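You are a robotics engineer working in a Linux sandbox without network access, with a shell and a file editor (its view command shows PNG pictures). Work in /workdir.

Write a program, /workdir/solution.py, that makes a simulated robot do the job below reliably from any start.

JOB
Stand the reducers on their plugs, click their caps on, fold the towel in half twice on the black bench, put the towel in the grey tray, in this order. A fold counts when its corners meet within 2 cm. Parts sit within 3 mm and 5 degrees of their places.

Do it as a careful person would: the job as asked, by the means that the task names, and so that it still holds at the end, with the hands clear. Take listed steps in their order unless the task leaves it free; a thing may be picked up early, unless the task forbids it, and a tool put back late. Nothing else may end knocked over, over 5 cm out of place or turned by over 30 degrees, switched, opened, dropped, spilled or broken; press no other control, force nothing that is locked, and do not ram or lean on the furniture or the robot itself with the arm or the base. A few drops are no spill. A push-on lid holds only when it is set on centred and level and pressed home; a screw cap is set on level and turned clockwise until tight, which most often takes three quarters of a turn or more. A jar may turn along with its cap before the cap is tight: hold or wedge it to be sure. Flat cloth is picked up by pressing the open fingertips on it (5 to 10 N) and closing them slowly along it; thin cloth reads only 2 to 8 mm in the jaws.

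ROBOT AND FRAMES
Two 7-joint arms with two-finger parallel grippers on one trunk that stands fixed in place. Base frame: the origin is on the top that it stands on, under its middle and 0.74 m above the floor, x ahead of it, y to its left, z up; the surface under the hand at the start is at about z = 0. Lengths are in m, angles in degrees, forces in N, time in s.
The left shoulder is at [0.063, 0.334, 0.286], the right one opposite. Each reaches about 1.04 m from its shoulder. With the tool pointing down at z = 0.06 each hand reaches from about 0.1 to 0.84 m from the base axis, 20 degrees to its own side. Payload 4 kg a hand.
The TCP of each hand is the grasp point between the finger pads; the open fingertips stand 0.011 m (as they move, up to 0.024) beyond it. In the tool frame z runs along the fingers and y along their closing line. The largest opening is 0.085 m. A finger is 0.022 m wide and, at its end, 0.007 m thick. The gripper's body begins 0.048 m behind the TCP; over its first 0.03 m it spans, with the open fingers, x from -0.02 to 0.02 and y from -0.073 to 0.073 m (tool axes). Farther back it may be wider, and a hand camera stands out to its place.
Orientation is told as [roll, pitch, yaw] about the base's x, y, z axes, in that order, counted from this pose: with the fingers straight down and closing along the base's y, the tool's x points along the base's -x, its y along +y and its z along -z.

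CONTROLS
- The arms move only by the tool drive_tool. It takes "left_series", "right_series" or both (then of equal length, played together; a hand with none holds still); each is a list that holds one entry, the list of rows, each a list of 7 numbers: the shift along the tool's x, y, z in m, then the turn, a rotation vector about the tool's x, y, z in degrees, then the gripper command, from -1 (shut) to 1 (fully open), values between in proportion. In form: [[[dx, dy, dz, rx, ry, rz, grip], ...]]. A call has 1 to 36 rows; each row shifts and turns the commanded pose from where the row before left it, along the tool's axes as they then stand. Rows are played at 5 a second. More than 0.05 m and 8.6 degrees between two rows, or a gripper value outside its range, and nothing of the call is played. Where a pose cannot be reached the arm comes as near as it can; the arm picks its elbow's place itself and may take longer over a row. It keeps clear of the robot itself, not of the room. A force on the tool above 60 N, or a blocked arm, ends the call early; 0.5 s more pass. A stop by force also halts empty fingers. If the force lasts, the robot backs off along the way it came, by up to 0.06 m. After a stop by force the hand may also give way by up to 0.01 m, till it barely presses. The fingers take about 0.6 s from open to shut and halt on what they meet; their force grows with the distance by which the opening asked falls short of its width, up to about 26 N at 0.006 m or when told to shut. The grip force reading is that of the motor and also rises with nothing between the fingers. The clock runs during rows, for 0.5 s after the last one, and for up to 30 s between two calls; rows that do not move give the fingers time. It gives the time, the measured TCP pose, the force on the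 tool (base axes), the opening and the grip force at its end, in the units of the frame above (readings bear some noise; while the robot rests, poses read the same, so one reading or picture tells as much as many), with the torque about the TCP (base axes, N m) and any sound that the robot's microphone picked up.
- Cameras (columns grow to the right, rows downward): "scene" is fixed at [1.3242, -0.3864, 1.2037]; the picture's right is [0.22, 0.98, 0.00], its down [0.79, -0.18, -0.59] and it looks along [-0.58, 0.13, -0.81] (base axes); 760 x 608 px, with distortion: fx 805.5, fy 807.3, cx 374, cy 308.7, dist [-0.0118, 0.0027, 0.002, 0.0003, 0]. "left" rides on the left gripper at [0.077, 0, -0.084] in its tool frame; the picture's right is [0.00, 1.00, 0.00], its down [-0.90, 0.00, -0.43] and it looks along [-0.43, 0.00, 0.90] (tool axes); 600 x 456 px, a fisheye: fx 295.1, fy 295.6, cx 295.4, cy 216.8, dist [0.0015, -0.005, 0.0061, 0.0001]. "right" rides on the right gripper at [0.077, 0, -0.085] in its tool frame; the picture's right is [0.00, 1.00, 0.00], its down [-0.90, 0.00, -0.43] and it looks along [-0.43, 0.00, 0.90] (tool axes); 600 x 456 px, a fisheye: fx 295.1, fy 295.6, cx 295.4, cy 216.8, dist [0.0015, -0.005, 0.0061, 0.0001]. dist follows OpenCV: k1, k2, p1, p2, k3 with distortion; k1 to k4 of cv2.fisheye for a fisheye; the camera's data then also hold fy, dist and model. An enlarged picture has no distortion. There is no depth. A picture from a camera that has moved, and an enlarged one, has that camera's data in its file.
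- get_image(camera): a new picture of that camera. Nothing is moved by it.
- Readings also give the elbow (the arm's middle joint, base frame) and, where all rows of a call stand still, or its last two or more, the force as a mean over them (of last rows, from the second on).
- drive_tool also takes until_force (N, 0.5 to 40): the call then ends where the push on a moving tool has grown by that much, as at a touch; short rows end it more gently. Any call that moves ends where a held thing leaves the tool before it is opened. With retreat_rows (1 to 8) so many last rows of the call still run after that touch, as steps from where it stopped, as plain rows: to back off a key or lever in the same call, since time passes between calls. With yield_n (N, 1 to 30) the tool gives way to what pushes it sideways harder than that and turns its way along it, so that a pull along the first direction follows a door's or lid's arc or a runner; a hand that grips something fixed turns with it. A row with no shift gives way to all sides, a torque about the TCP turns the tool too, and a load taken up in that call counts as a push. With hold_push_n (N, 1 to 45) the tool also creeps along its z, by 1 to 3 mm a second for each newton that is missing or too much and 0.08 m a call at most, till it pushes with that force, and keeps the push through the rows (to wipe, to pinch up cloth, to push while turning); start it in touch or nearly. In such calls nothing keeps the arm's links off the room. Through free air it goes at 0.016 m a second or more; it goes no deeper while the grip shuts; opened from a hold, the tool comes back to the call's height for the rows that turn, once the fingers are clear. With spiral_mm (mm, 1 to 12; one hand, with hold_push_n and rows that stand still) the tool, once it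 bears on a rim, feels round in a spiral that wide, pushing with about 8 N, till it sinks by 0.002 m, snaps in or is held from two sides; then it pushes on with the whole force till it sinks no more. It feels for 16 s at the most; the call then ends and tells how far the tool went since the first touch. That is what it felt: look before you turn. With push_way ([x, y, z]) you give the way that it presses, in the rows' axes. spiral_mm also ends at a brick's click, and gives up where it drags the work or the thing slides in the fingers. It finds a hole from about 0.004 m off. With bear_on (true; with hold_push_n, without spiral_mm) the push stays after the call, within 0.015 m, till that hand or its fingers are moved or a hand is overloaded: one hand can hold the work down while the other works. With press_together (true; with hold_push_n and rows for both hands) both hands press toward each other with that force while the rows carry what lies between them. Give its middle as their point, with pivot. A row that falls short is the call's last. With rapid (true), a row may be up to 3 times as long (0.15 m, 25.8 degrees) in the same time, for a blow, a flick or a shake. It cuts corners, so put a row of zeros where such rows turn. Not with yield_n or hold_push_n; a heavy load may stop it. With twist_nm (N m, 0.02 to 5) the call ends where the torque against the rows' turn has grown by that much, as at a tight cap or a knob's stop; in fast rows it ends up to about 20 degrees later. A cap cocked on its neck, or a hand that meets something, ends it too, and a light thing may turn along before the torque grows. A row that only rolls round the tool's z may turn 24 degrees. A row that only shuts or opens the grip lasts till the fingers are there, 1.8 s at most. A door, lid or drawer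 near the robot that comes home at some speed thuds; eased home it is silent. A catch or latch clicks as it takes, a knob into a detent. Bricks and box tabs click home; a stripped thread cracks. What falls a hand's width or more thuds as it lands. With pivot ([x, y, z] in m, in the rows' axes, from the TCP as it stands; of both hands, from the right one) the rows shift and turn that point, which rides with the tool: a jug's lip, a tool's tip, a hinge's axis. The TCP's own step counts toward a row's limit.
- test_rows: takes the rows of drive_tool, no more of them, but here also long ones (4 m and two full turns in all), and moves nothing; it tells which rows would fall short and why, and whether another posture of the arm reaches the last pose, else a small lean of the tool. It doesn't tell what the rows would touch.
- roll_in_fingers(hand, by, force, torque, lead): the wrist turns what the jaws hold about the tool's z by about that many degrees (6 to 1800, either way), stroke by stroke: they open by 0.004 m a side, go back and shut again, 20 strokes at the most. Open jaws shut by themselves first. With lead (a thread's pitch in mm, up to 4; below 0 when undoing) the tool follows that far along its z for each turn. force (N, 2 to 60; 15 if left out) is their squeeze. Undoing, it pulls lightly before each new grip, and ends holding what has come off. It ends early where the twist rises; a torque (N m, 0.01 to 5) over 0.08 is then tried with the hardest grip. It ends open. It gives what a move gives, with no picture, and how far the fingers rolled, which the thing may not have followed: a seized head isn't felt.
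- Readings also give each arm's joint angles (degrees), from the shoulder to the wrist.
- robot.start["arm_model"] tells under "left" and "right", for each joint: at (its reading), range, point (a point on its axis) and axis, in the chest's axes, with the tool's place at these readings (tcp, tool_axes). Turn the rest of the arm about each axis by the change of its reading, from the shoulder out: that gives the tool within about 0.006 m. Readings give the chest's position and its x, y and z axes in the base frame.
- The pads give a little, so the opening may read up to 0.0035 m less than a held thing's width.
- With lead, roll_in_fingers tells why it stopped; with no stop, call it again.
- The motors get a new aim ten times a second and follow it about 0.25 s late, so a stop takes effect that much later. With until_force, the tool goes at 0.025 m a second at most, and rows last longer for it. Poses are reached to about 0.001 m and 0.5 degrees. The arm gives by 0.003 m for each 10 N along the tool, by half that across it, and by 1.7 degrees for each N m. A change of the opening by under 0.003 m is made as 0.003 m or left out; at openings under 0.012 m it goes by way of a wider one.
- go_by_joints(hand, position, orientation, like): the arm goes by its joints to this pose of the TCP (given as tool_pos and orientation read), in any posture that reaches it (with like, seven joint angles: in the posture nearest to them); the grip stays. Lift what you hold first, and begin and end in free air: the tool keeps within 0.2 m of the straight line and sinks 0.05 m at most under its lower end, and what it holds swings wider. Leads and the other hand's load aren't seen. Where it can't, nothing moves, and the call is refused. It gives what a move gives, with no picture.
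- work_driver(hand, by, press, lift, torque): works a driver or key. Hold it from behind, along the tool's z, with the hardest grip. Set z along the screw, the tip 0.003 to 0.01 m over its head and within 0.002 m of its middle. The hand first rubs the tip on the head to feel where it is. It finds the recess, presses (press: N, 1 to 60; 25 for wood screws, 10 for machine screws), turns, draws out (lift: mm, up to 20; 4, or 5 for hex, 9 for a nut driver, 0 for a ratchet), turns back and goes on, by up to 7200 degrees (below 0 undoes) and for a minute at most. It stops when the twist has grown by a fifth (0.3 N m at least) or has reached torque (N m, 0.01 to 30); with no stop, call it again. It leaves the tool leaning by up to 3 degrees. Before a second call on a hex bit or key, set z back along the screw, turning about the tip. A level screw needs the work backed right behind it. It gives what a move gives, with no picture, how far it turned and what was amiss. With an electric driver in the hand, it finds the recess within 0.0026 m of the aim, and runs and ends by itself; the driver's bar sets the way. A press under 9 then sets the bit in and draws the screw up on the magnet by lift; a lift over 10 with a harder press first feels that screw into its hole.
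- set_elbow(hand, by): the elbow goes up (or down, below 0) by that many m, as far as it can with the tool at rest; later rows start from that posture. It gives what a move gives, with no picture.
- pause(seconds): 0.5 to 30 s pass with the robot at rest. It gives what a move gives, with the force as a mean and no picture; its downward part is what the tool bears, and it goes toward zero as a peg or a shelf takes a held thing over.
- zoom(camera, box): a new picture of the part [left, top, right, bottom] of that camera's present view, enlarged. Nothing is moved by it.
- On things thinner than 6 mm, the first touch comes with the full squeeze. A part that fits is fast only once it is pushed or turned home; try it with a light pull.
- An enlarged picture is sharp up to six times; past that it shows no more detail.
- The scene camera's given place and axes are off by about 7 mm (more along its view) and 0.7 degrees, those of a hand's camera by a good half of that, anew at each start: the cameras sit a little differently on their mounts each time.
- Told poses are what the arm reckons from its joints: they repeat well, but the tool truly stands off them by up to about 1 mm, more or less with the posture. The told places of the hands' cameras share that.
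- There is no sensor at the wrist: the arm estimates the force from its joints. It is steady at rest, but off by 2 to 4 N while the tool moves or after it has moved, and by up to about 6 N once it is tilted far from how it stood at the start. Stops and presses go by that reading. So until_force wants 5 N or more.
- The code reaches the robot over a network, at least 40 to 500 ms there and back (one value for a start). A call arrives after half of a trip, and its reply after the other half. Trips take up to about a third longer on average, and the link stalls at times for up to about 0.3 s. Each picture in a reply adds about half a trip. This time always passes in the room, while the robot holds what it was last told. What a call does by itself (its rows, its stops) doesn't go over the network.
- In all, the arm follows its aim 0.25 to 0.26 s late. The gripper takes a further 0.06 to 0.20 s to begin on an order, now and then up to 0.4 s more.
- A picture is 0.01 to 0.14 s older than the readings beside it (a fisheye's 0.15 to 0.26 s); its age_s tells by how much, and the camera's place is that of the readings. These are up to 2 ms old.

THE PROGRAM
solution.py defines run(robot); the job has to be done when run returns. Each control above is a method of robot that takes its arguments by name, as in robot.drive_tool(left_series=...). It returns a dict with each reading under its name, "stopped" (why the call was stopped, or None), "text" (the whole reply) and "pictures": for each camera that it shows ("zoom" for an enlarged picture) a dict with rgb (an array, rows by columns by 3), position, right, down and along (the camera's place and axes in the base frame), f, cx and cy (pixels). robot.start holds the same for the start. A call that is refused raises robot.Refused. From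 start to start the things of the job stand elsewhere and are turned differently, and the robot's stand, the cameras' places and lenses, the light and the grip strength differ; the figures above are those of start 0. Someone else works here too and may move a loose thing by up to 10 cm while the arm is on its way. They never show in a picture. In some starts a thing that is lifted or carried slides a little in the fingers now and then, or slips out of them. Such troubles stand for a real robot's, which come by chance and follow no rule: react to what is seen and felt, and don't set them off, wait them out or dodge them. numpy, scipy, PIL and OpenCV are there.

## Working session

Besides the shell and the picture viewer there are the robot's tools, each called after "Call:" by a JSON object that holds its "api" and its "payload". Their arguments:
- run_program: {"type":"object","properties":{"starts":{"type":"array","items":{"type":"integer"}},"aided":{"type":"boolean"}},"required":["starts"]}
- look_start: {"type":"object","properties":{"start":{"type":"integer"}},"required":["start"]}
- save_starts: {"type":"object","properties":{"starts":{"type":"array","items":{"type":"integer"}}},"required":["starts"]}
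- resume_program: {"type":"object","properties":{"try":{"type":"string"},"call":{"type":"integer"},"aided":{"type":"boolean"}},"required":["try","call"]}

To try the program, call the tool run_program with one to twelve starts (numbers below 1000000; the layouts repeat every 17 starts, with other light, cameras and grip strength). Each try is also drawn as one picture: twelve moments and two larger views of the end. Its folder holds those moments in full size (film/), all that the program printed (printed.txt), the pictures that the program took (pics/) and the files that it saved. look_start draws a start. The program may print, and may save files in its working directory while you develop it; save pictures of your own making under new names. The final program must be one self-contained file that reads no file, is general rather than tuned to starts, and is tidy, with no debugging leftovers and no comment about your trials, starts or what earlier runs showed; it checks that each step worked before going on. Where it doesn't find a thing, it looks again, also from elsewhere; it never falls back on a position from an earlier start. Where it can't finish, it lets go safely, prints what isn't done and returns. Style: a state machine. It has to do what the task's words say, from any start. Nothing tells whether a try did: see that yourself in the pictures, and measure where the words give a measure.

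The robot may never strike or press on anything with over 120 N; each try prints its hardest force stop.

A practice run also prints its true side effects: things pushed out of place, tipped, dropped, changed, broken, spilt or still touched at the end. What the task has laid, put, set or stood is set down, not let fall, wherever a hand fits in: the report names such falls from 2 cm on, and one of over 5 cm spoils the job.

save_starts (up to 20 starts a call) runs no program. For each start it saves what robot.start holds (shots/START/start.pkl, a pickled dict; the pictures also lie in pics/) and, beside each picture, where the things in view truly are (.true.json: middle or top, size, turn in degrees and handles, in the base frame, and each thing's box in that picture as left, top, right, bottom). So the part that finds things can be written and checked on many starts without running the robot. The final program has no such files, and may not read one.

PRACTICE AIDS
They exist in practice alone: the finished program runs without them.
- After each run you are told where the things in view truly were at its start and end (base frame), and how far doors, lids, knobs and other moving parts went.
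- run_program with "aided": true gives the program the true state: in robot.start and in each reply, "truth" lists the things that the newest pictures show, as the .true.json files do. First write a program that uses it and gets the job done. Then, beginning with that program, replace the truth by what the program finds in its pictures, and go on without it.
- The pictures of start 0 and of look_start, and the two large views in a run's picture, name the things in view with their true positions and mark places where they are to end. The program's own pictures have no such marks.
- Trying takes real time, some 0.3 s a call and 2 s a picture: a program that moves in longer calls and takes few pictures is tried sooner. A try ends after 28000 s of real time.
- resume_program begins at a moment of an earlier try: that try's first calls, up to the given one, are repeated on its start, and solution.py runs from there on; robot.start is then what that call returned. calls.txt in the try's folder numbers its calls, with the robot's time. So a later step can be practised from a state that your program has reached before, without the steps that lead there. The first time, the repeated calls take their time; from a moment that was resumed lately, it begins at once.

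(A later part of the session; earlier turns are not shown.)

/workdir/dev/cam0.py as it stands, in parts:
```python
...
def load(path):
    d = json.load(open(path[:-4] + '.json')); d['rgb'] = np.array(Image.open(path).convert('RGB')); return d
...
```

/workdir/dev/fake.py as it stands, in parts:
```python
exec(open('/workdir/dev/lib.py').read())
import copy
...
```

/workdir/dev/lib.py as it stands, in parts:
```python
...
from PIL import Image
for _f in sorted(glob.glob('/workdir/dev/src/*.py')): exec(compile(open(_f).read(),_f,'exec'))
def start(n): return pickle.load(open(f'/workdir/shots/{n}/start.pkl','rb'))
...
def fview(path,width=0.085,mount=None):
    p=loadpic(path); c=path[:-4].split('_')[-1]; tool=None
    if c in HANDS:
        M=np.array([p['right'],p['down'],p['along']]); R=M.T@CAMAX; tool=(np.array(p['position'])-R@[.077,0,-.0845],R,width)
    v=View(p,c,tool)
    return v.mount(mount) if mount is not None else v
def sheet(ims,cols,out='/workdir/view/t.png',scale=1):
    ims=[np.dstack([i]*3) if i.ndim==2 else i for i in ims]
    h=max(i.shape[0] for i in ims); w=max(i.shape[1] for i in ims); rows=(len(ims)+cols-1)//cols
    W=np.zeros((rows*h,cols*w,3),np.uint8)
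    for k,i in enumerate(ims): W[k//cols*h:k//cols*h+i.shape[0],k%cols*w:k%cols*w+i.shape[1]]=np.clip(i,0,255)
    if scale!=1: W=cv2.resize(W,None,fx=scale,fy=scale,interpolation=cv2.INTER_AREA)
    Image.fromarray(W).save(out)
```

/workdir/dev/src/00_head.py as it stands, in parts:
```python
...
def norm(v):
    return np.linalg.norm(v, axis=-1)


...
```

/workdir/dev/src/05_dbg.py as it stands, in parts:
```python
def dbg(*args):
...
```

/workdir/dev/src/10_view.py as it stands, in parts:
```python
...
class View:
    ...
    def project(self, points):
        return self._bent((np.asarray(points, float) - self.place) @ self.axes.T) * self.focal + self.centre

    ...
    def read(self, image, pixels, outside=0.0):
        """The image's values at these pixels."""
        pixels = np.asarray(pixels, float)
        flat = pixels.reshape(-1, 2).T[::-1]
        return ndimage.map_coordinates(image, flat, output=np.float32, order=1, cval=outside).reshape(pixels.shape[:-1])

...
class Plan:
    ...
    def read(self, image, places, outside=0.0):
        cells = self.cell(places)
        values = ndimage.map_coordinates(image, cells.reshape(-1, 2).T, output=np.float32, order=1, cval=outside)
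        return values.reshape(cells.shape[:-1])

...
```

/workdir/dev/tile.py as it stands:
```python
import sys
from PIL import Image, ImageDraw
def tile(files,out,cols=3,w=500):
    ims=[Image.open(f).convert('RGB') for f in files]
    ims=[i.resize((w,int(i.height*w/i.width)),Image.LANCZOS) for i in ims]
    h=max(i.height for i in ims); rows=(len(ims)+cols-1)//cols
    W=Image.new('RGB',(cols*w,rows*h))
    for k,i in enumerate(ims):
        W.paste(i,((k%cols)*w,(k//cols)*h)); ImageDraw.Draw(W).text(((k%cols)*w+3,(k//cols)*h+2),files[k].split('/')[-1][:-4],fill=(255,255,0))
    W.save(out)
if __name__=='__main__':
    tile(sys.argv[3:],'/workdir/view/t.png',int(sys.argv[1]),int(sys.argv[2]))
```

View /workdir/view/t.png

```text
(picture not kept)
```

```bash
cd /workdir; ls runs/093_start125/pics | grep scene.png | tr '\n' ' ' | cut -c1-900; echo; F=$(ls runs/093_start125/pics/*scene.png | sed -n '4,21p'); python3 dev/tile.py 6 300 $F; sed -n '/== study 454/,/== study 549/p' runs/093_start125/dbg.txt | grep -v "^    \[" | cut -c1-200
```

```text
000_scene.png 029_scene.png 042_scene.png 1000_scene.png 1003_scene.png 1025_scene.png 1029_scene.png 1034_scene.png 1037_scene.png 1041_scene.png 1063_scene.png 1067_scene.png 1072_scene.png 1075_scene.png 1079_scene.png 1101_scene.png 1105_scene.png 1110_scene.png 1113_scene.png 1116_scene.png 1119_scene.png 1122_scene.png 1127_scene.png 1130_scene.png 1133_scene.png 1161_scene.png 1165_scene.png 1170_scene.png 1173_scene.png 1177_scene.png 1199_scene.png 356_scene.png 370_scene.png 374_scene.png 385_scene.png 387_scene.png 392_scene.png 403_scene.png 405_scene.png 411_scene.png 424_scene.png 427_scene.png 444_scene.png 446_scene.png 452_scene.png 470_scene.png 473_scene.png 489_scene.png 492_scene.png 498_scene.png 507_scene.png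 510_scene.png 526_scene.png 530_scene.png 534_scene.png 538_scene.png 540_scene.png 546_scene.png 551_scene.png 556_scene.png 559_scene.png 564_scene.png 567_

== study 454 (495)
  outline 1 area 0.276 hidden 0 [[[0.375 -0.174] 0.804] [[0.376 -0.239] 1.5] [[0.171 -0.223] 2.1] [[0.245 -0.133] 2.7] [[0.343 -0.326] 3.0] [[0.294 -0.372] 6.0]]
  shape 0 sides [-238.9 -77.3 -100.6 -168.4] skew 15.4 stray 30.2 blunt [-11.6 -0.365 68.6 12.2] [[0.331 -0.326] [0.375 -0.179] [0.173 -0.101] [0.223 -0.389]]
== lay_by_edge 458 (500)
== take_heap 458 (500)
  tip left [0.375 -0.174] 0.804 -2.4 [0.367 -0.180 0.026 126.6 0.000 0.000]
  parked right [-166.8 -30.0 -102.4 81.8 -29.3 91.0 32.2]
  unmoved? left 6.7 23.2 13
  pressed l [0.367 -0.180 0.023 127.0 0.300 -0.300] [1.3 0.800 5.4]
  pinched [left] [2.4]
== lay_by_diagonal 475 (524)
  drawn [0.415 -0.304 0.489 179.2 18.7 -33.3] miss [0.416 1.1 0.103] 2.4
  drawn [0.426 0.081 0.115 179.4 -0.100 -0.300] miss [-0.233 -0.940 0.900] 2.4
  outline 2 area 0.572 hidden 37 [[[0.376 -0.255] 0.131] [[0.323 -0.065] 0.228] [[0.467 0.207] 3.3] [[0.371 0.209] 16.6]]
  tip right [0.376 -0.255] 0.131 -22.1 [0.385 -0.248 0.026 123.2 0.000 0.000]
  unmoved? right 0.381 24.3 13
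  pressed r [0.385 -0.248 0.023 123.0 0.200 0.200] [-1.3 1.0 6.1]
  pinched [right] [2.0]
  lay 0.076 [0.431 -0.303 -0.653] 0.344 True
  via [0.415 -0.078 0.234 86.0 0.344]
  carried [0.121 -0.299 0.279 89.4 0.344] miss [-0.868 0.352 -0.978 0.040 -0.253] [2.4 2.0]
  carried [0.431 -0.303 0.009 89.4 0.346] miss [-0.640 -0.194 0.800 0.069 2.7] [2.4 2.0]
== lay_by_neighbour 513 (621)
  outline 3 area 0.552 hidden 0 [[[0.211 -0.188] 0.208] [[0.248 -0.371] 0.676] [[0.442 -0.474] 1.6] [[0.418 -0.484] 3.0] [[0.484 -0.125] 7.0]]
  neighbour [0.211 -0.188] 0.385 doubt 0.990 strain 0.322 lay 75.0 1.0
  neighbour [0.211 -0.188] 0.385 doubt 0.990 strain 2.8 lay 35.0 1.0
  neighbour [0.248 -0.371] 0.232 doubt 4.8 strain 70.7 lay 25.6 1.0
  neighbour [0.248 -0.371] 0.232 doubt 4.8 strain 77.3 lay 18.2 1.0
  neighbour [0.484 -0.125] 0.378 doubt 5.7 strain 0.262 lay 69.6 -1.0
  neighbour [0.484 -0.125] 0.378 doubt 5.7 strain 3.9 lay 76.6 -1.0
  unmoved? left 6.5 28.0 14
  pressed l [0.222 -0.193 0.023 249.8 -0.100 -0.300] [1.3 1.8 6.3]
  pinched [left] [1.5]
  lay 35.2 [0.221 -0.376 209.3] 0.343 True
  via [0.335 -0.338 0.239 123.9 0.343]
  carried [0.505 -0.216 0.296 119.6 0.342] miss [0.494 -0.430 -0.465 0.208 -1.5] [1.5 2.0]
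  carried [0.220 -0.375 0.009 119.3 0.345] miss [-0.069 0.939 0.602 -0.080 2.1] [1.3 2.0]
== study 549 (705)
```

View /workdir/view/t.png

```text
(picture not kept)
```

```bash
cd /workdir; for s in 116 117 120 123 124; do echo "## $s"; grep -E "stuck|short" runs/093_start$s/dbg.txt | sed -E 's/\| (left|right) joints allow.*//; s/hand out of reach, approached as far as the arm can//; s/\(1 is at the shoulder\)//' | awk 'NR%4==1' | cut -c1-250 | head -4; done; for s in 114 116 117 118 119 120 121 123 124 125; do echo "## $s $(grep -c 'stand up' runs/093_start$s/dbg.txt) $(grep -E 'lying|gripped' runs/093_start$s/dbg.txt | cut -c1-46 | head -6| tr '\n' ' ')"; done; sed -n '/small reducer has slipped/,/== fetch/p' runs/093_start118/dbg.txt | grep -v "seated? .*0\.[0-3]..$" | cut -c1-160 | head -14
```

```text
## 116
  unreachable right hand would fall short: row 9, 10, 11, 12 (row 9: joint 1 at its end ; short by 0.018 m and 0.0 degrees; another posture of the arm reaches the last pose)
  unreachable right hand would fall short: row 9, 10, 11, 12 (row 9: joint 1 at its end ; short by 0.018 m and 4.0 degrees; another posture of the arm reaches the last pose)
  stuck 13 19 0.011 None [[[0.400 15.3 8.5 82.5 -2.5 82.3 3.3] [175.3 -40.2 88.5 70.0 42.1 105.8 -28.5]] right : row 15 (row 15: joint 1 at its end ; short by 0.018 m and 0.0 degrees) 
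  unreachable right hand would fall short: row 1, 2, 4, 5, 7, 8, 9, 10, 11 (row 1: joint 1 at its end ; short by 0.008 m and 1.0 degrees; another posture of the arm reaches the last pose)
## 117
  short right [0.002 -0.003 0.021 0.194 -0.999 -0.459] stopped in row 19 (right hand): the arm was blocked (upper arm on something outside); the commanded pose is now the measured one [[[17.4 16.1 31.8 83.3 -8.6 82.8 9.5] [-31.0 81.4 -43.9 32.3 0.800
  unreachable left hand would fall short: row 11 (row 11: the arm would meet the other arm; short by 0.019 m and 1.0 degrees; another posture of the arm reaches the last pose)
  stuck 26 28 0.009 None [[[90.8 33.6 23.1 44.1 -13.0 104.1 -105.7] [-48.6 -12.4 -25.4 97.7 -4.9 93.4 107.3]] left : row 31 (row 31: the arm would meet the other arm; short by 0.009 m and 2.0 degrees) 
## 120
  short right [0.005 0.255 0.209 -99.7 -78.3 -0.362] None [[[28.6 18.7 48.7 83.5 -14.0 84.1 15.1] [13.7 70.2 -9.3 2.0 39.3 99.6 108.2]] right : row 5 (row 5: joint 4 at its end ; short by 0.012 m and 0.0 degrees) 
  short right [-0.056 0.091 0.112 0.000 0.000 0.000] None [[[28.5 18.7 48.6 83.5 -14.0 84.1 15.1] [-18.0 73.3 -38.6 5.6 36.6 108.4 176.2]] right : row 9 (row 9: joint 7 at its end ; short by 0.019 m and 0.0 degrees) 
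  short right [-0.056 0.089 0.114 0.005 -0.000 0.100] None [[[28.5 18.7 48.5 83.5 -14.0 84.1 15.1] [-17.9 73.6 -42.3 4.5 40.5 108.9 176.3]] right : row 9 (row 9: joint 7 at its end ; short by 0.021 m and 0.0 degrees) 
  short right [-0.349 0.115 0.083 90.1 -39.8 -0.500] None [[[27.9 18.5 47.6 83.5 -13.6 84.0 14.7] [-26.9 72.6 8.0 2.1 -7.9 104.8 69.1]] right : row 2 (row 2: joint 4 at its end ; short by 0.013 m and 0.0 degrees) 
## 123
  short left [0.004 0.011 0.091 -10.0 2.3 0.000] None [[[55.3 53.3 -41.9 55.3 34.2 83.1 -140.9] [2.9 41.1 26.2 110.5 -30.5 35.2 56.6]] left : row 19 (row 19: the arm would meet the other arm; short by 0.005 m and 3.0 degrees) 
  stuck 0 9 0.019 None [[[60.0 37.8 -23.5 48.7 14.5 95.7 -77.7] [12.4 21.2 63.0 84.8 -18.7 85.5 20.5]] left : row 1 (row 1: the arm would meet the other arm; short by 0.019 m and 0.0 degrees) 
  stuck 8 16 0.010 None [[[47.9 65.1 -12.6 34.9 11.7 80.6 -8.9] [175.5 -23.9 133.8 141.4 20.2 47.0 -175.1]] right : row 9 (row 9: joint 1, 7 at its end ; short by 0.01 m and 1.0 degrees) 
## 124
  short left [0.008 0.056 0.019 20.5 0.400 -0.000] None [[[175.3 -53.3 93.9 87.5 52.9 88.0 35.2] [-17.6 58.2 -56.7 73.2 48.0 72.7 5.7]] left : row 16 (row 16: joint 1 at its end ; short by 0.014 m and 5.0 degrees) 
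## 114 1   lying? [0.609 -0.284] 196.0 0.463   gripped 39.2 [0.000 0.001 -0.000 -0.300 -0.1 
## 116 0   lying? [0.685 -0.354] 14.0 0.161   lying? [0.683 -0.336] 0.000 0.242   lying? [0.350 -0.038] 308.0 0.136 
## 117 1   lying? [0.678 -0.343] 290.0 0.460   gripped 29.7 [-0.001 0.000 0.000 -0.000 -0.1 
## 118 1   lying? [0.522 -0.117] 290.0 0.492   gripped 29.6 [-0.001 -0.001 0.000 -0.173 -0. 
## 119 1   lying? [0.402 -0.264] 330.0 0.517   gripped 39.1 [0.004 -0.002 0.007 0.165 -1.2  
## 120 0   lying? [0.375 -0.423] 164.0 0.118   lying? [0.762 -0.330] 348.0 0.168   lying? [0.761 -0.322] 90.0 0.170   lying? [0.568 -0.415] 88.0 0.188   lying? [0.760 -0.321] 88.0 0.191   lying? [0.675 -0.394] 112.0 0.115 
## 121 1   lying? [0.404 -0.967] 180.0 0.433   gripped 39.6 [0.001 0.000 0.000 0.029 0.600    lying? [0.366 -0.979] 288.0 0.192   lying? [0.382 -1.1] 164.0 0.121   lying? [0.196 -1.2] 280.0 0.065   lying? [0.207 -0.607] 104.0 0.165 
## 123 1   lying? [0.424 -0.675] 72.0 0.515   gripped 29.6 [0.000 -0.000 0.000 0.000 -0.20 
## 124 1   lying? [0.607 -0.248] 208.0 0.433   gripped 29.4 [-0.000 0.000 0.001 0.315 -0.10 
## 125 1   lying? [0.449 -0.393] 116.0 0.502   gripped 39.6 [-0.000 0.000 0.000 -0.258 -0.1 
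TROUBLE fit Trouble('the small reducer has slipped out') stopped in row 8 (right hand): the held thing left the tool; the commanded pose is now the measured one
== regain 249 (294)
  seated? large reducer 0 [0.883 -0.756] 1.0
  seated? large reducer 1 [1.0 -0.170] 1.0
  seated? large reducer 2 [0.831 0.520] 0.943
  seated? small reducer 3 [0.621 -0.014] 0.963
  seated? small reducer 4 [0.425 -0.795] 0.990
  seated? small plug 5 [0.068 -0.186] 1.0
== choose 253 (301)
== fetch 253 (301)
```

```bash
cd /workdir; F=$(ls runs/093_start125/pics/*scene.png | sort -V | sed -n '5,40p' | awk 'NR%2==0'); python3 dev/tile.py 6 300 $F; cp view/t.png view/a.png;  grep -E "^  lay |carried|^  via|^== " runs/093_start125/dbg.txt | sed -n '/== study 549/,/== study 816/p' | cut -c1-75; grep -h "parked" runs/093_start*/dbg.txt | awk '{gsub(/\[/,"",$3); print $2, int($3/30)*30}' | sort | uniq -c | tr '\n' ';'; python3 - <<'EOF'
import pickle
s=pickle.load(open('/workdir/shots/0/start.pkl','rb')); print(s['arm_model']['right']['range'])
EOF
```

```text
== study 549 (705)
== smooth 558 (713)
== study 585 (743)
== lay_by_edge 588 (748)
  lay 10.5 [0.340 -0.467 -83.2] 0.343 True
  via [0.463 -0.245 0.240 113.7 0.343]
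  carried [0.302 -0.146 0.294 6.0 0.342] miss [0.870 -2.4 -1.7 -0.891 -1.1]
  carried [0.343 -0.467 0.014 6.8 0.353] miss [3.9 -0.177 5.7 -0.070 9.3] [
== study 633 (848)
== smooth 641 (856)
== study 677 (896)
== fold 683 (902)
  lay 12.0 [0.296 -0.332 217.3] 0.276 True
  via [0.331 -0.345 0.170 95.9 0.276]
  carried [0.612 -0.202 0.208 97.4 0.276] miss [0.112 -0.001 -0.345 0.022 -
  carried [0.296 -0.332 0.007 127.4 0.275] miss [0.405 -0.311 -0.800 0.060 
== study 729 (999)
== smooth 737 (1007)
== study 753 (1031)
== fold 756 (1035)
  lay 1.7 [0.372 -0.228 179.3] 0.168 True
  via [0.355 -0.288 0.127 36.3 0.168]
  carried [0.592 -0.231 0.155 89.2 0.168] miss [0.247 -1.3 0.291 -0.175 -0.
  carried [0.372 -0.228 0.009 89.8 0.167] miss [-0.720 -0.896 1.4 0.476 -0.
== study 816 (1174)
      6 left -30;    102 left 0;      2 left 120;     34 left 30;      3 right -150;     10 right -30;      3 right -60;     23 right 0;      1 right 120;      3 right 90;[[-175.0, 175.0], [-126.0, 126.0], [-175.0, 175.0], [2.0, 145.0], [-175.0, 175.0], [-117.0, 117.0], [-175.0, 175.0]]
```

View /workdir/view/a.png

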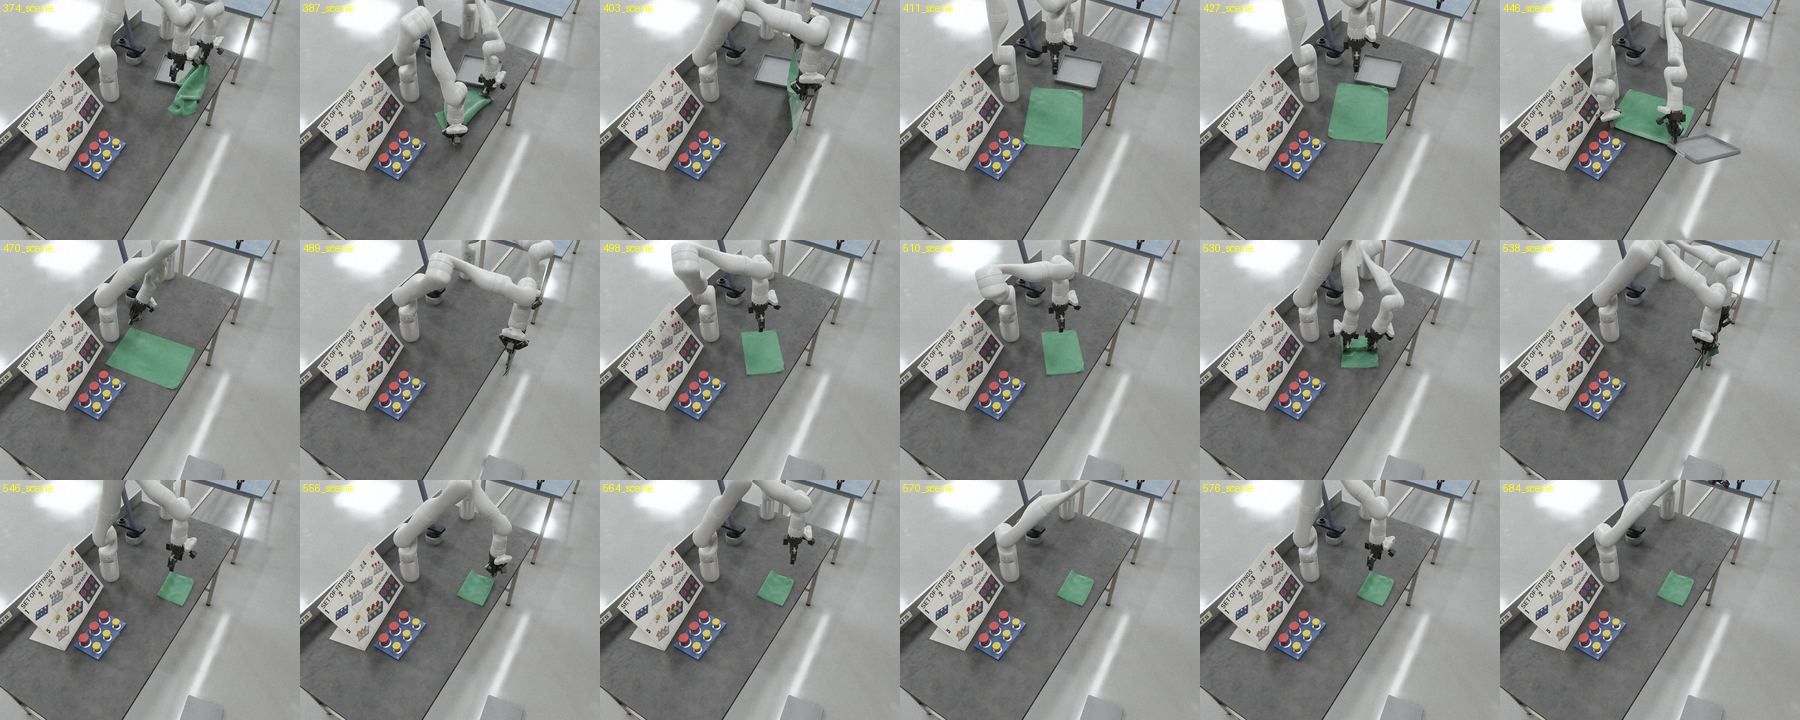

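```bash
cd /workdir; cat > dev/t_f2.py <<'EOF'
import re,glob,sys,numpy as np
num=lambda s:[float(x) for x in re.findall(r'-?\d+\.\d+',s)]
for R in sorted(glob.glob('/workdir/runs/%s_*'%sys.argv[1])):
    try: T=open(R+'/dbg.txt').read()
    except: continue
    for blk in T.split('== fold')[1:]:
        b=blk.split('== study'); L=b[0].split('\n')
        if not any('nipped' in l for l in L) or not any('[laid]' in l for l in L): continue
        out=R[-3:]+' '
        pr=[num(l) for l in L if l.startswith('  pressed')]; ni=[num(l) for l in L if l.startswith('  nipped')]
        a=np.array(pr[-1][:2]); e=np.array(ni[-1][:2]); u=(e-a)/np.linalg.norm(e-a); w=np.array([-u[1],u[0]])
        C=lambda l:np.array(num(l.split('sides')[0])).reshape(4,3)
        c0=C([l for l in L if '[pinch]' in l][-1]); cn=C([l for l in L if '[nip]' in l][-1]); ch=C([l for l in L if '[hang]' in l][-1]); cl=C([l for l in L if '[laid]' in l][-1])
        f=lambda v:','.join('%.0f'%x for x in np.ravel(v)*1e3)
        side=np.sign((c0[:,:2]-a)@w)
        out+=[l for l in L if l.startswith('  pressed')][-1].split()[1]+' nips '+'/'.join('%.1f'%n[-1] for n in ni)+' lean %.0f'%ni[-1][4]
        out+=' pinch_w '+f((c0[:,:2]-a)@w)+' nip_w '+f((cn[:,:2]-e)@w)+' nip_u '+f((cn[:,:2]-e)@u)+' hang_z '+f(ch[:,2])
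        car=[num(l) for l in L if l.startswith('  carried')]; s=car[-1]; v=np.array([np.cos(np.radians(s[3]+90)),np.sin(np.radians(s[3]+90))]); t=np.array([v[1],-v[0]])
        s0=car[0]; v0=np.array([np.cos(np.radians(s0[3]+90)),np.sin(np.radians(s0[3]+90))]); t0=np.array([v0[1],-v0[0]])
        out+=' hang_t '+f((ch[:,:2]-s0[:2])@t0)+' hang_v '+f((ch[:,:2]-s0[:2])@v0)
        out+='\n      laid_v '+f((cl[:,:2]-s[:2])@v)+' laid_t '+f((cl[:,:2]-s[:2])@t)+' z '+f(cl[:,2])+' turn %.0f'%(s[3]-s0[3])+' MAX'+[l for l in L if '[laid]' in l][-1].split('MAX')[1]
        print(out)
EOF
python3 dev/t_f2.py 093; python3 - <<'EOF'
import pickle
s=pickle.load(open('/workdir/shots/0/start.pkl','rb'))
for h in ('left','right'): print(s['arm_model'][h]['axis'][0], s['arm_model'][h]['axis'][1], s['arm_model'][h]['at'])
EOF
python3 dev/tile.py 6 300 runs/093_start119/corner_0[1237].png runs/093_start124/corner_0[12].png runs/093_start114/corner_02.png runs/093_start118/corner_02.png runs/093_start117/corner_0[35].png runs/093_start125/corner_02.png runs/093_start119/outline_09.png
```

```text
114 r nips 5.8/6.5/3.6 lean 0 pinch_w 148,-143,-148,141 nip_w 126,-105,-124,125 nip_u 12,19,7,11 hang_z 30,70,21,26 hang_t 92,79,88,91 hang_v 28,-55,1,3
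      laid_v -111,-102,-125,-122 laid_t 108,108,102,102 z 1,2,8,5 turn -0 MAX 25 24
117 r nips 8.1/7.6/13.2 lean -0 pinch_w -150,143,148,-137 nip_w -127,127,126,-109 nip_u 8,6,2,4 hang_z -68,8,25,56 hang_t -61,-18,90,95 hang_v -23,94,16,-31
      laid_v -219,-226,-127,-107 laid_t -37,-65,94,93 z 4,1,1,17 turn 0 MAX 198 197
117 r nips 4.8/3.9/8.1 lean 0 pinch_w -146,144,145,-136 nip_w -131,128,127,-122 nip_u 7,8,5,-0 hang_z 19,22,26,29 hang_t 97,95,95,90 hang_v -3,8,12,-14
      laid_v -130,-127,-118,-126 laid_t 100,102,104,93 z 6,1,1,18 turn 1 MAX 22 13
118 r nips 8.1/4.0/5.6 lean 0 pinch_w -146,145,143,-146 nip_w -130,128,128,-129 nip_u 11,6,8,7 hang_z 26,30,24,26 hang_t 101,95,97,95 hang_v -6,22,17,9
      laid_v -132,-122,-124,-128 laid_t 101,101,99,98 z 14,1,3,9 turn 0 MAX 16 10
119 r nips 5.6/3.2/3.6 lean 0 pinch_w -151,143,146,-137 nip_w -130,128,106,-104 nip_u 1,5,12,1 hang_z 21,23,49,54 hang_t 98,93,100,98 hang_v -11,-8,20,-24
      laid_v -122,-116,-77,-95 laid_t 109,111,122,103 z 2,2,1,20 turn 1 MAX 47 47
119 r nips 3.6/6.0/6.5 lean -0 pinch_w -145,144,147,-147 nip_w -130,130,130,-132 nip_u 8,12,12,5 hang_z 20,21,27,27 hang_t 96,95,100,93 hang_v -2,0,19,-3
      laid_v -132,-128,-120,-132 laid_t 100,101,107,95 z 7,5,1,8 turn 0 MAX 18 17
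119 r nips 6.7/2.9/3.2/3.2/4.0 lean -0 pinch_w -145,146,143,-141 nip_w -107,106,82,-88 nip_u 17,18,21,5 hang_z 49,49,79,76 hang_t 108,104,113,101 hang_v -18,-12,25,-25
      laid_v -101,-96,-70,-79 laid_t 115,118,127,109 z 6,3,1,11 turn 0 MAX 34 34
124 r nips 3.5/3.5/2.9/3.2/3.2/3.5 lean 0 pinch_w 145,-147,-143,148 nip_w 127,-124,-86,111 nip_u 12,10,34,13 hang_z 24,25,69,49 hang_t 97,95,114,104 hang_v -2,-7,-31,27
      laid_v -117,-120,-85,-94 laid_t 111,106,120,118 z 1,2,7,1 turn -1 MAX 39 38
124 r nips 6.1/3.8/3.5 lean 0 pinch_w 143,-146,-144,146 nip_w 128,-126,-109,126 nip_u 10,5,21,-12 hang_z 25,23,46,31 hang_t 96,89,107,81 hang_v -0,-1,-1,8
      laid_v -113,-120,-99,-91 laid_t 113,108,118,113 z 1,1,4,2 turn -0 MAX 29 29
125 r nips 5.6/3.2/4.8 lean 0 pinch_w -146,144,147,-138 nip_w -111,108,106,-104 nip_u 2,12,14,-1 hang_z 45,45,48,56 hang_t 94,90,94,85 hang_v -1,5,8,-21
      laid_v -104,-100,-95,-100 laid_t 103,106,109,97 z 3,1,1,14 turn 1 MAX 18 13
[0.0, 0.0, -1.0] [0.5657, 0.8246, 0.0] [34.45, 40.82, -0.62, 46.01, 0.42, 93.15, 145.08]
[0.0, 0.0, 1.0] [-0.2836, 0.959, 0.0] [16.47, 21.74, 49.89, 93.56, -17.19, 72.73, -143.5]
```

View /workdir/view/t.png

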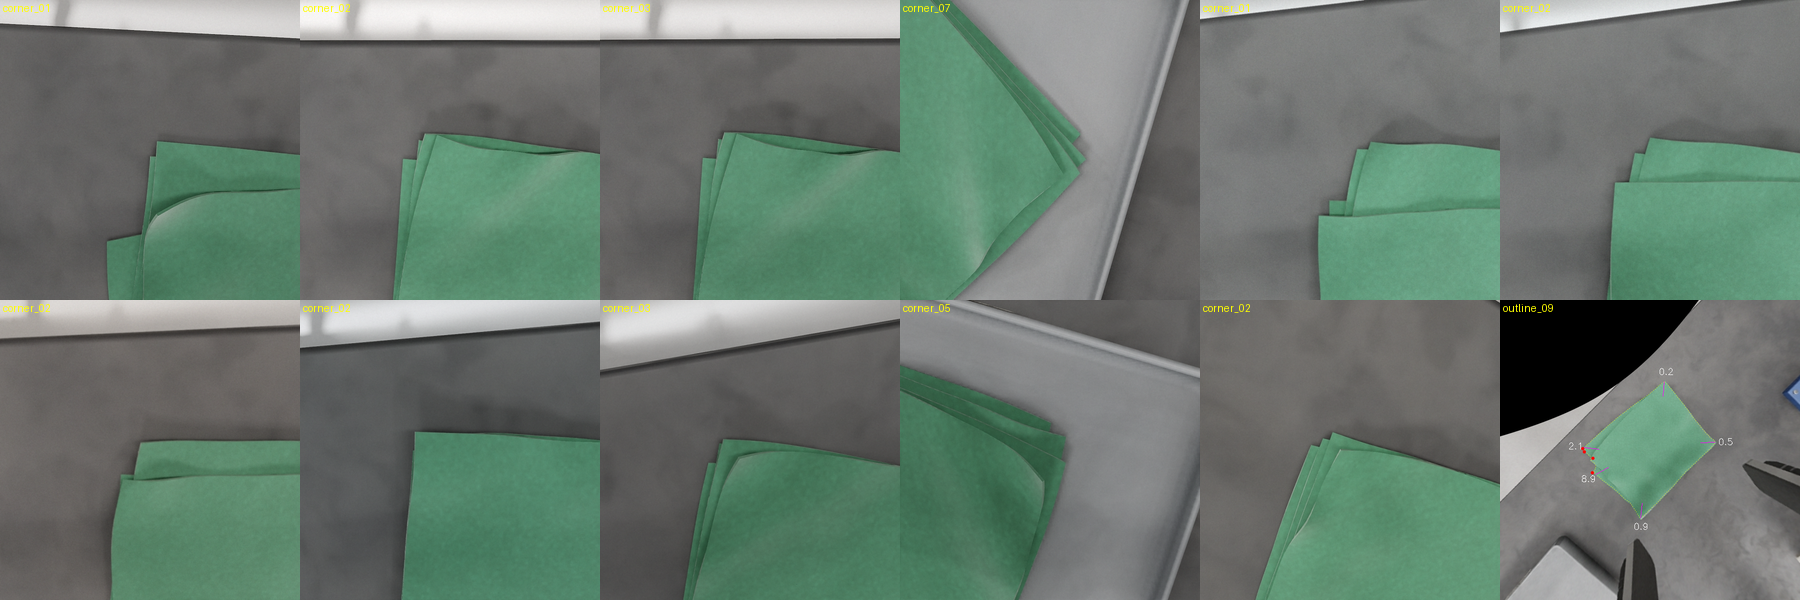

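```bash
cd /workdir; cat > dev/t_f3.py <<'EOF'
import re,glob,sys,numpy as np
num=lambda s:[float(x) for x in re.findall(r'-?\d+\.\d+',s)]
for R in sorted(sum([glob.glob('/workdir/runs/%s_*'%a) for a in sys.argv[1:]],[])):
    try: T=open(R+'/dbg.txt').read()
    except: continue
    for blk in (T.split('== fold')[1:] or [T]):
        L=blk.split('== study')[0].split('\n')
        if not any('nipped' in l for l in L) or not any('[pinch]' in l for l in L): continue
        pr=[num(l) for l in L if l.startswith('  pressed')]; ni=[num(l) for l in L if l.startswith('  nipped')]
        a=np.array(pr[0][:2]); e=np.array(ni[-1][:2]); u=(e-a)/np.linalg.norm(e-a); w=np.array([-u[1],u[0]])
        C=lambda l:np.array(num(l.split('sides')[0])).reshape(4,3)
        f=lambda v:','.join('%.0f'%x for x in np.ravel(v)*1e3)
        out=R[-12:-9]+R[-3:]+' press z%.0f F%.0f '%(pr[0][2]*1e3,pr[0][-1])
        for l in L:
            if l.startswith('  pinched'): out+=' W%.1f'%num(l)[-1]
            if l.startswith('  nipped'): n=num(l); out+=' | z%.0f w%.1f'%(n[2]*1e3,n[6])
            if '[nip]' in l or '[pinch]' in l: out+=' ('+f(np.abs((C(l)[:,:2]-a)@w))+') top%.0f'%(float(l.split('top')[1].split()[0])*1e3)
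        print(out)
EOF
python3 dev/t_f3.py 092 093; grep -n "nipped" runs/09[01]_*/dbg.txt | cut -c1-110 | head -20; python3 - <<'EOF'
import glob,re
exec(open('/workdir/dev/tile.py').read().split("if __name__")[0])
from PIL import Image
import json,numpy as np,sys
sys.path.insert(0,'/workdir/dev')
exec(open('/workdir/dev/lib.py').read())
ims=[]
for s,t in ((118,742),(119,711),(124,860),(124,1382)):
    R=f'/workdir/runs/093_start{s}'; T=open(R+'/dbg.txt').read()
    blk=[b for b in T.split('== fold')[1:] if 'nipped' in b.split('== study')[0] and abs(float(b.split()[0])-t)<15][0]
    n=[float(x) for x in re.findall(r'-?\d+\.\d+',[l for l in blk.split('\n') if 'nipped' in l][1])]
    k=len(re.findall(r'^    \[',T[:T.index(blk)],re.M))
    sc=sorted(glob.glob(R+'/pics/*scene.png'),key=lambda p:int(p.split('/')[-1].split('_')[0]))
    tot=len(re.findall(r'^    \[',T,re.M)); off=len(sc)-tot
    for p in sc[k+off:k+off+5]:
        v=fview(p); c=v.project([n[0],n[1],0.02]).astype(int); ims.append(cv2.resize(v.rgb[max(c[1]-75,0):c[1]+75,c[0]-90:c[0]+90],(360,300),interpolation=cv2.INTER_CUBIC))
sheet(ims,5)
EOF
```

```text
092113 press z22 F6  W2.9 (144,141,149,142) top33 | z31 w6.5 (139,130,139,140) top35 | z30 w7.2 (131,121,130,133) top35 | z31 w7.9 (128,117,125,131) top35 W3.6 (22,22,26,26) top40
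093114 press z22 F7  W2.9 (148,143,148,141) top32 | z31 w5.8 (143,132,138,140) top34 | z30 w6.5 (136,120,127,134) top35 | z30 w3.6 (126,105,124,125) top34
093117 press z22 F5  W2.5 (150,143,148,137) top31 | z31 w8.1 (133,139,140,122) top36 | z31 w7.6 (129,133,131,117) top37 | z28 w13.2 (127,127,126,109) top37
093117 press z22 F6  W3.6 (146,144,145,136) top31 | z30 w4.8 (135,137,137,118) top32 | z29 w3.9 (131,130,128,120) top32 | z28 w8.1 (131,128,127,122) top33
093118 press z22 F6  W4.8 (146,145,143,146) top30 | z30 w8.1 (143,136,136,143) top32 | z29 w4.0 (132,133,131,132) top32 | z28 w5.6 (130,128,128,129) top32
093119 press z22 F6  W3.6 (151,143,146,137) top30 | z31 w5.6 (136,128,125,121) top35 | z30 w3.2 (131,131,109,106) top38 | z28 w3.6 (130,128,106,104) top40
093119 press z22 F7  W3.2 (145,144,147,147) top30 | z30 w3.6 (139,136,138,140) top32 | z29 w6.0 (134,132,132,136) top32 | z28 w6.5 (130,130,130,132) top32
093119 press z22 F6  W3.6 (145,146,143,141) top31 | z31 w6.7 (131,131,123,128) top32 | z29 w2.9 (121,130,105,109) top36 | z31 w3.2 (112,112,89,95) top50 | z29 w3.2 (107,107,85,90) top55 | z28 w4.0 (107,106,82,88) top55
093124 press z20 F7  W3.8 (145,147,143,148) top30 | z31 w3.5 (139,131,127,136) top32 | z30 w3.5 (126,130,116,120) top32 | z29 w2.9 (141,136,109,129) top32 | z30 w3.2 (142,138,112,129) top35 | z29 w3.2 (131,130,102,115) top37 | z28 w3.5 (127,124,86,111) top41
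093124 press z20 F6  W2.9 (143,146,144,146) top31 | z31 w6.1 (140,137,134,137) top33 | z30 w3.8 (123,115,105,119) top34 | z29 w3.5 (128,126,109,126) top32
093125 press z23 F6  W3.6 (146,144,147,138) top30 | z33 w5.6 (132,120,120,123) top34 | z30 w3.2 (112,108,106,105) top39 | z28 w4.8 (111,108,106,104) top40
```

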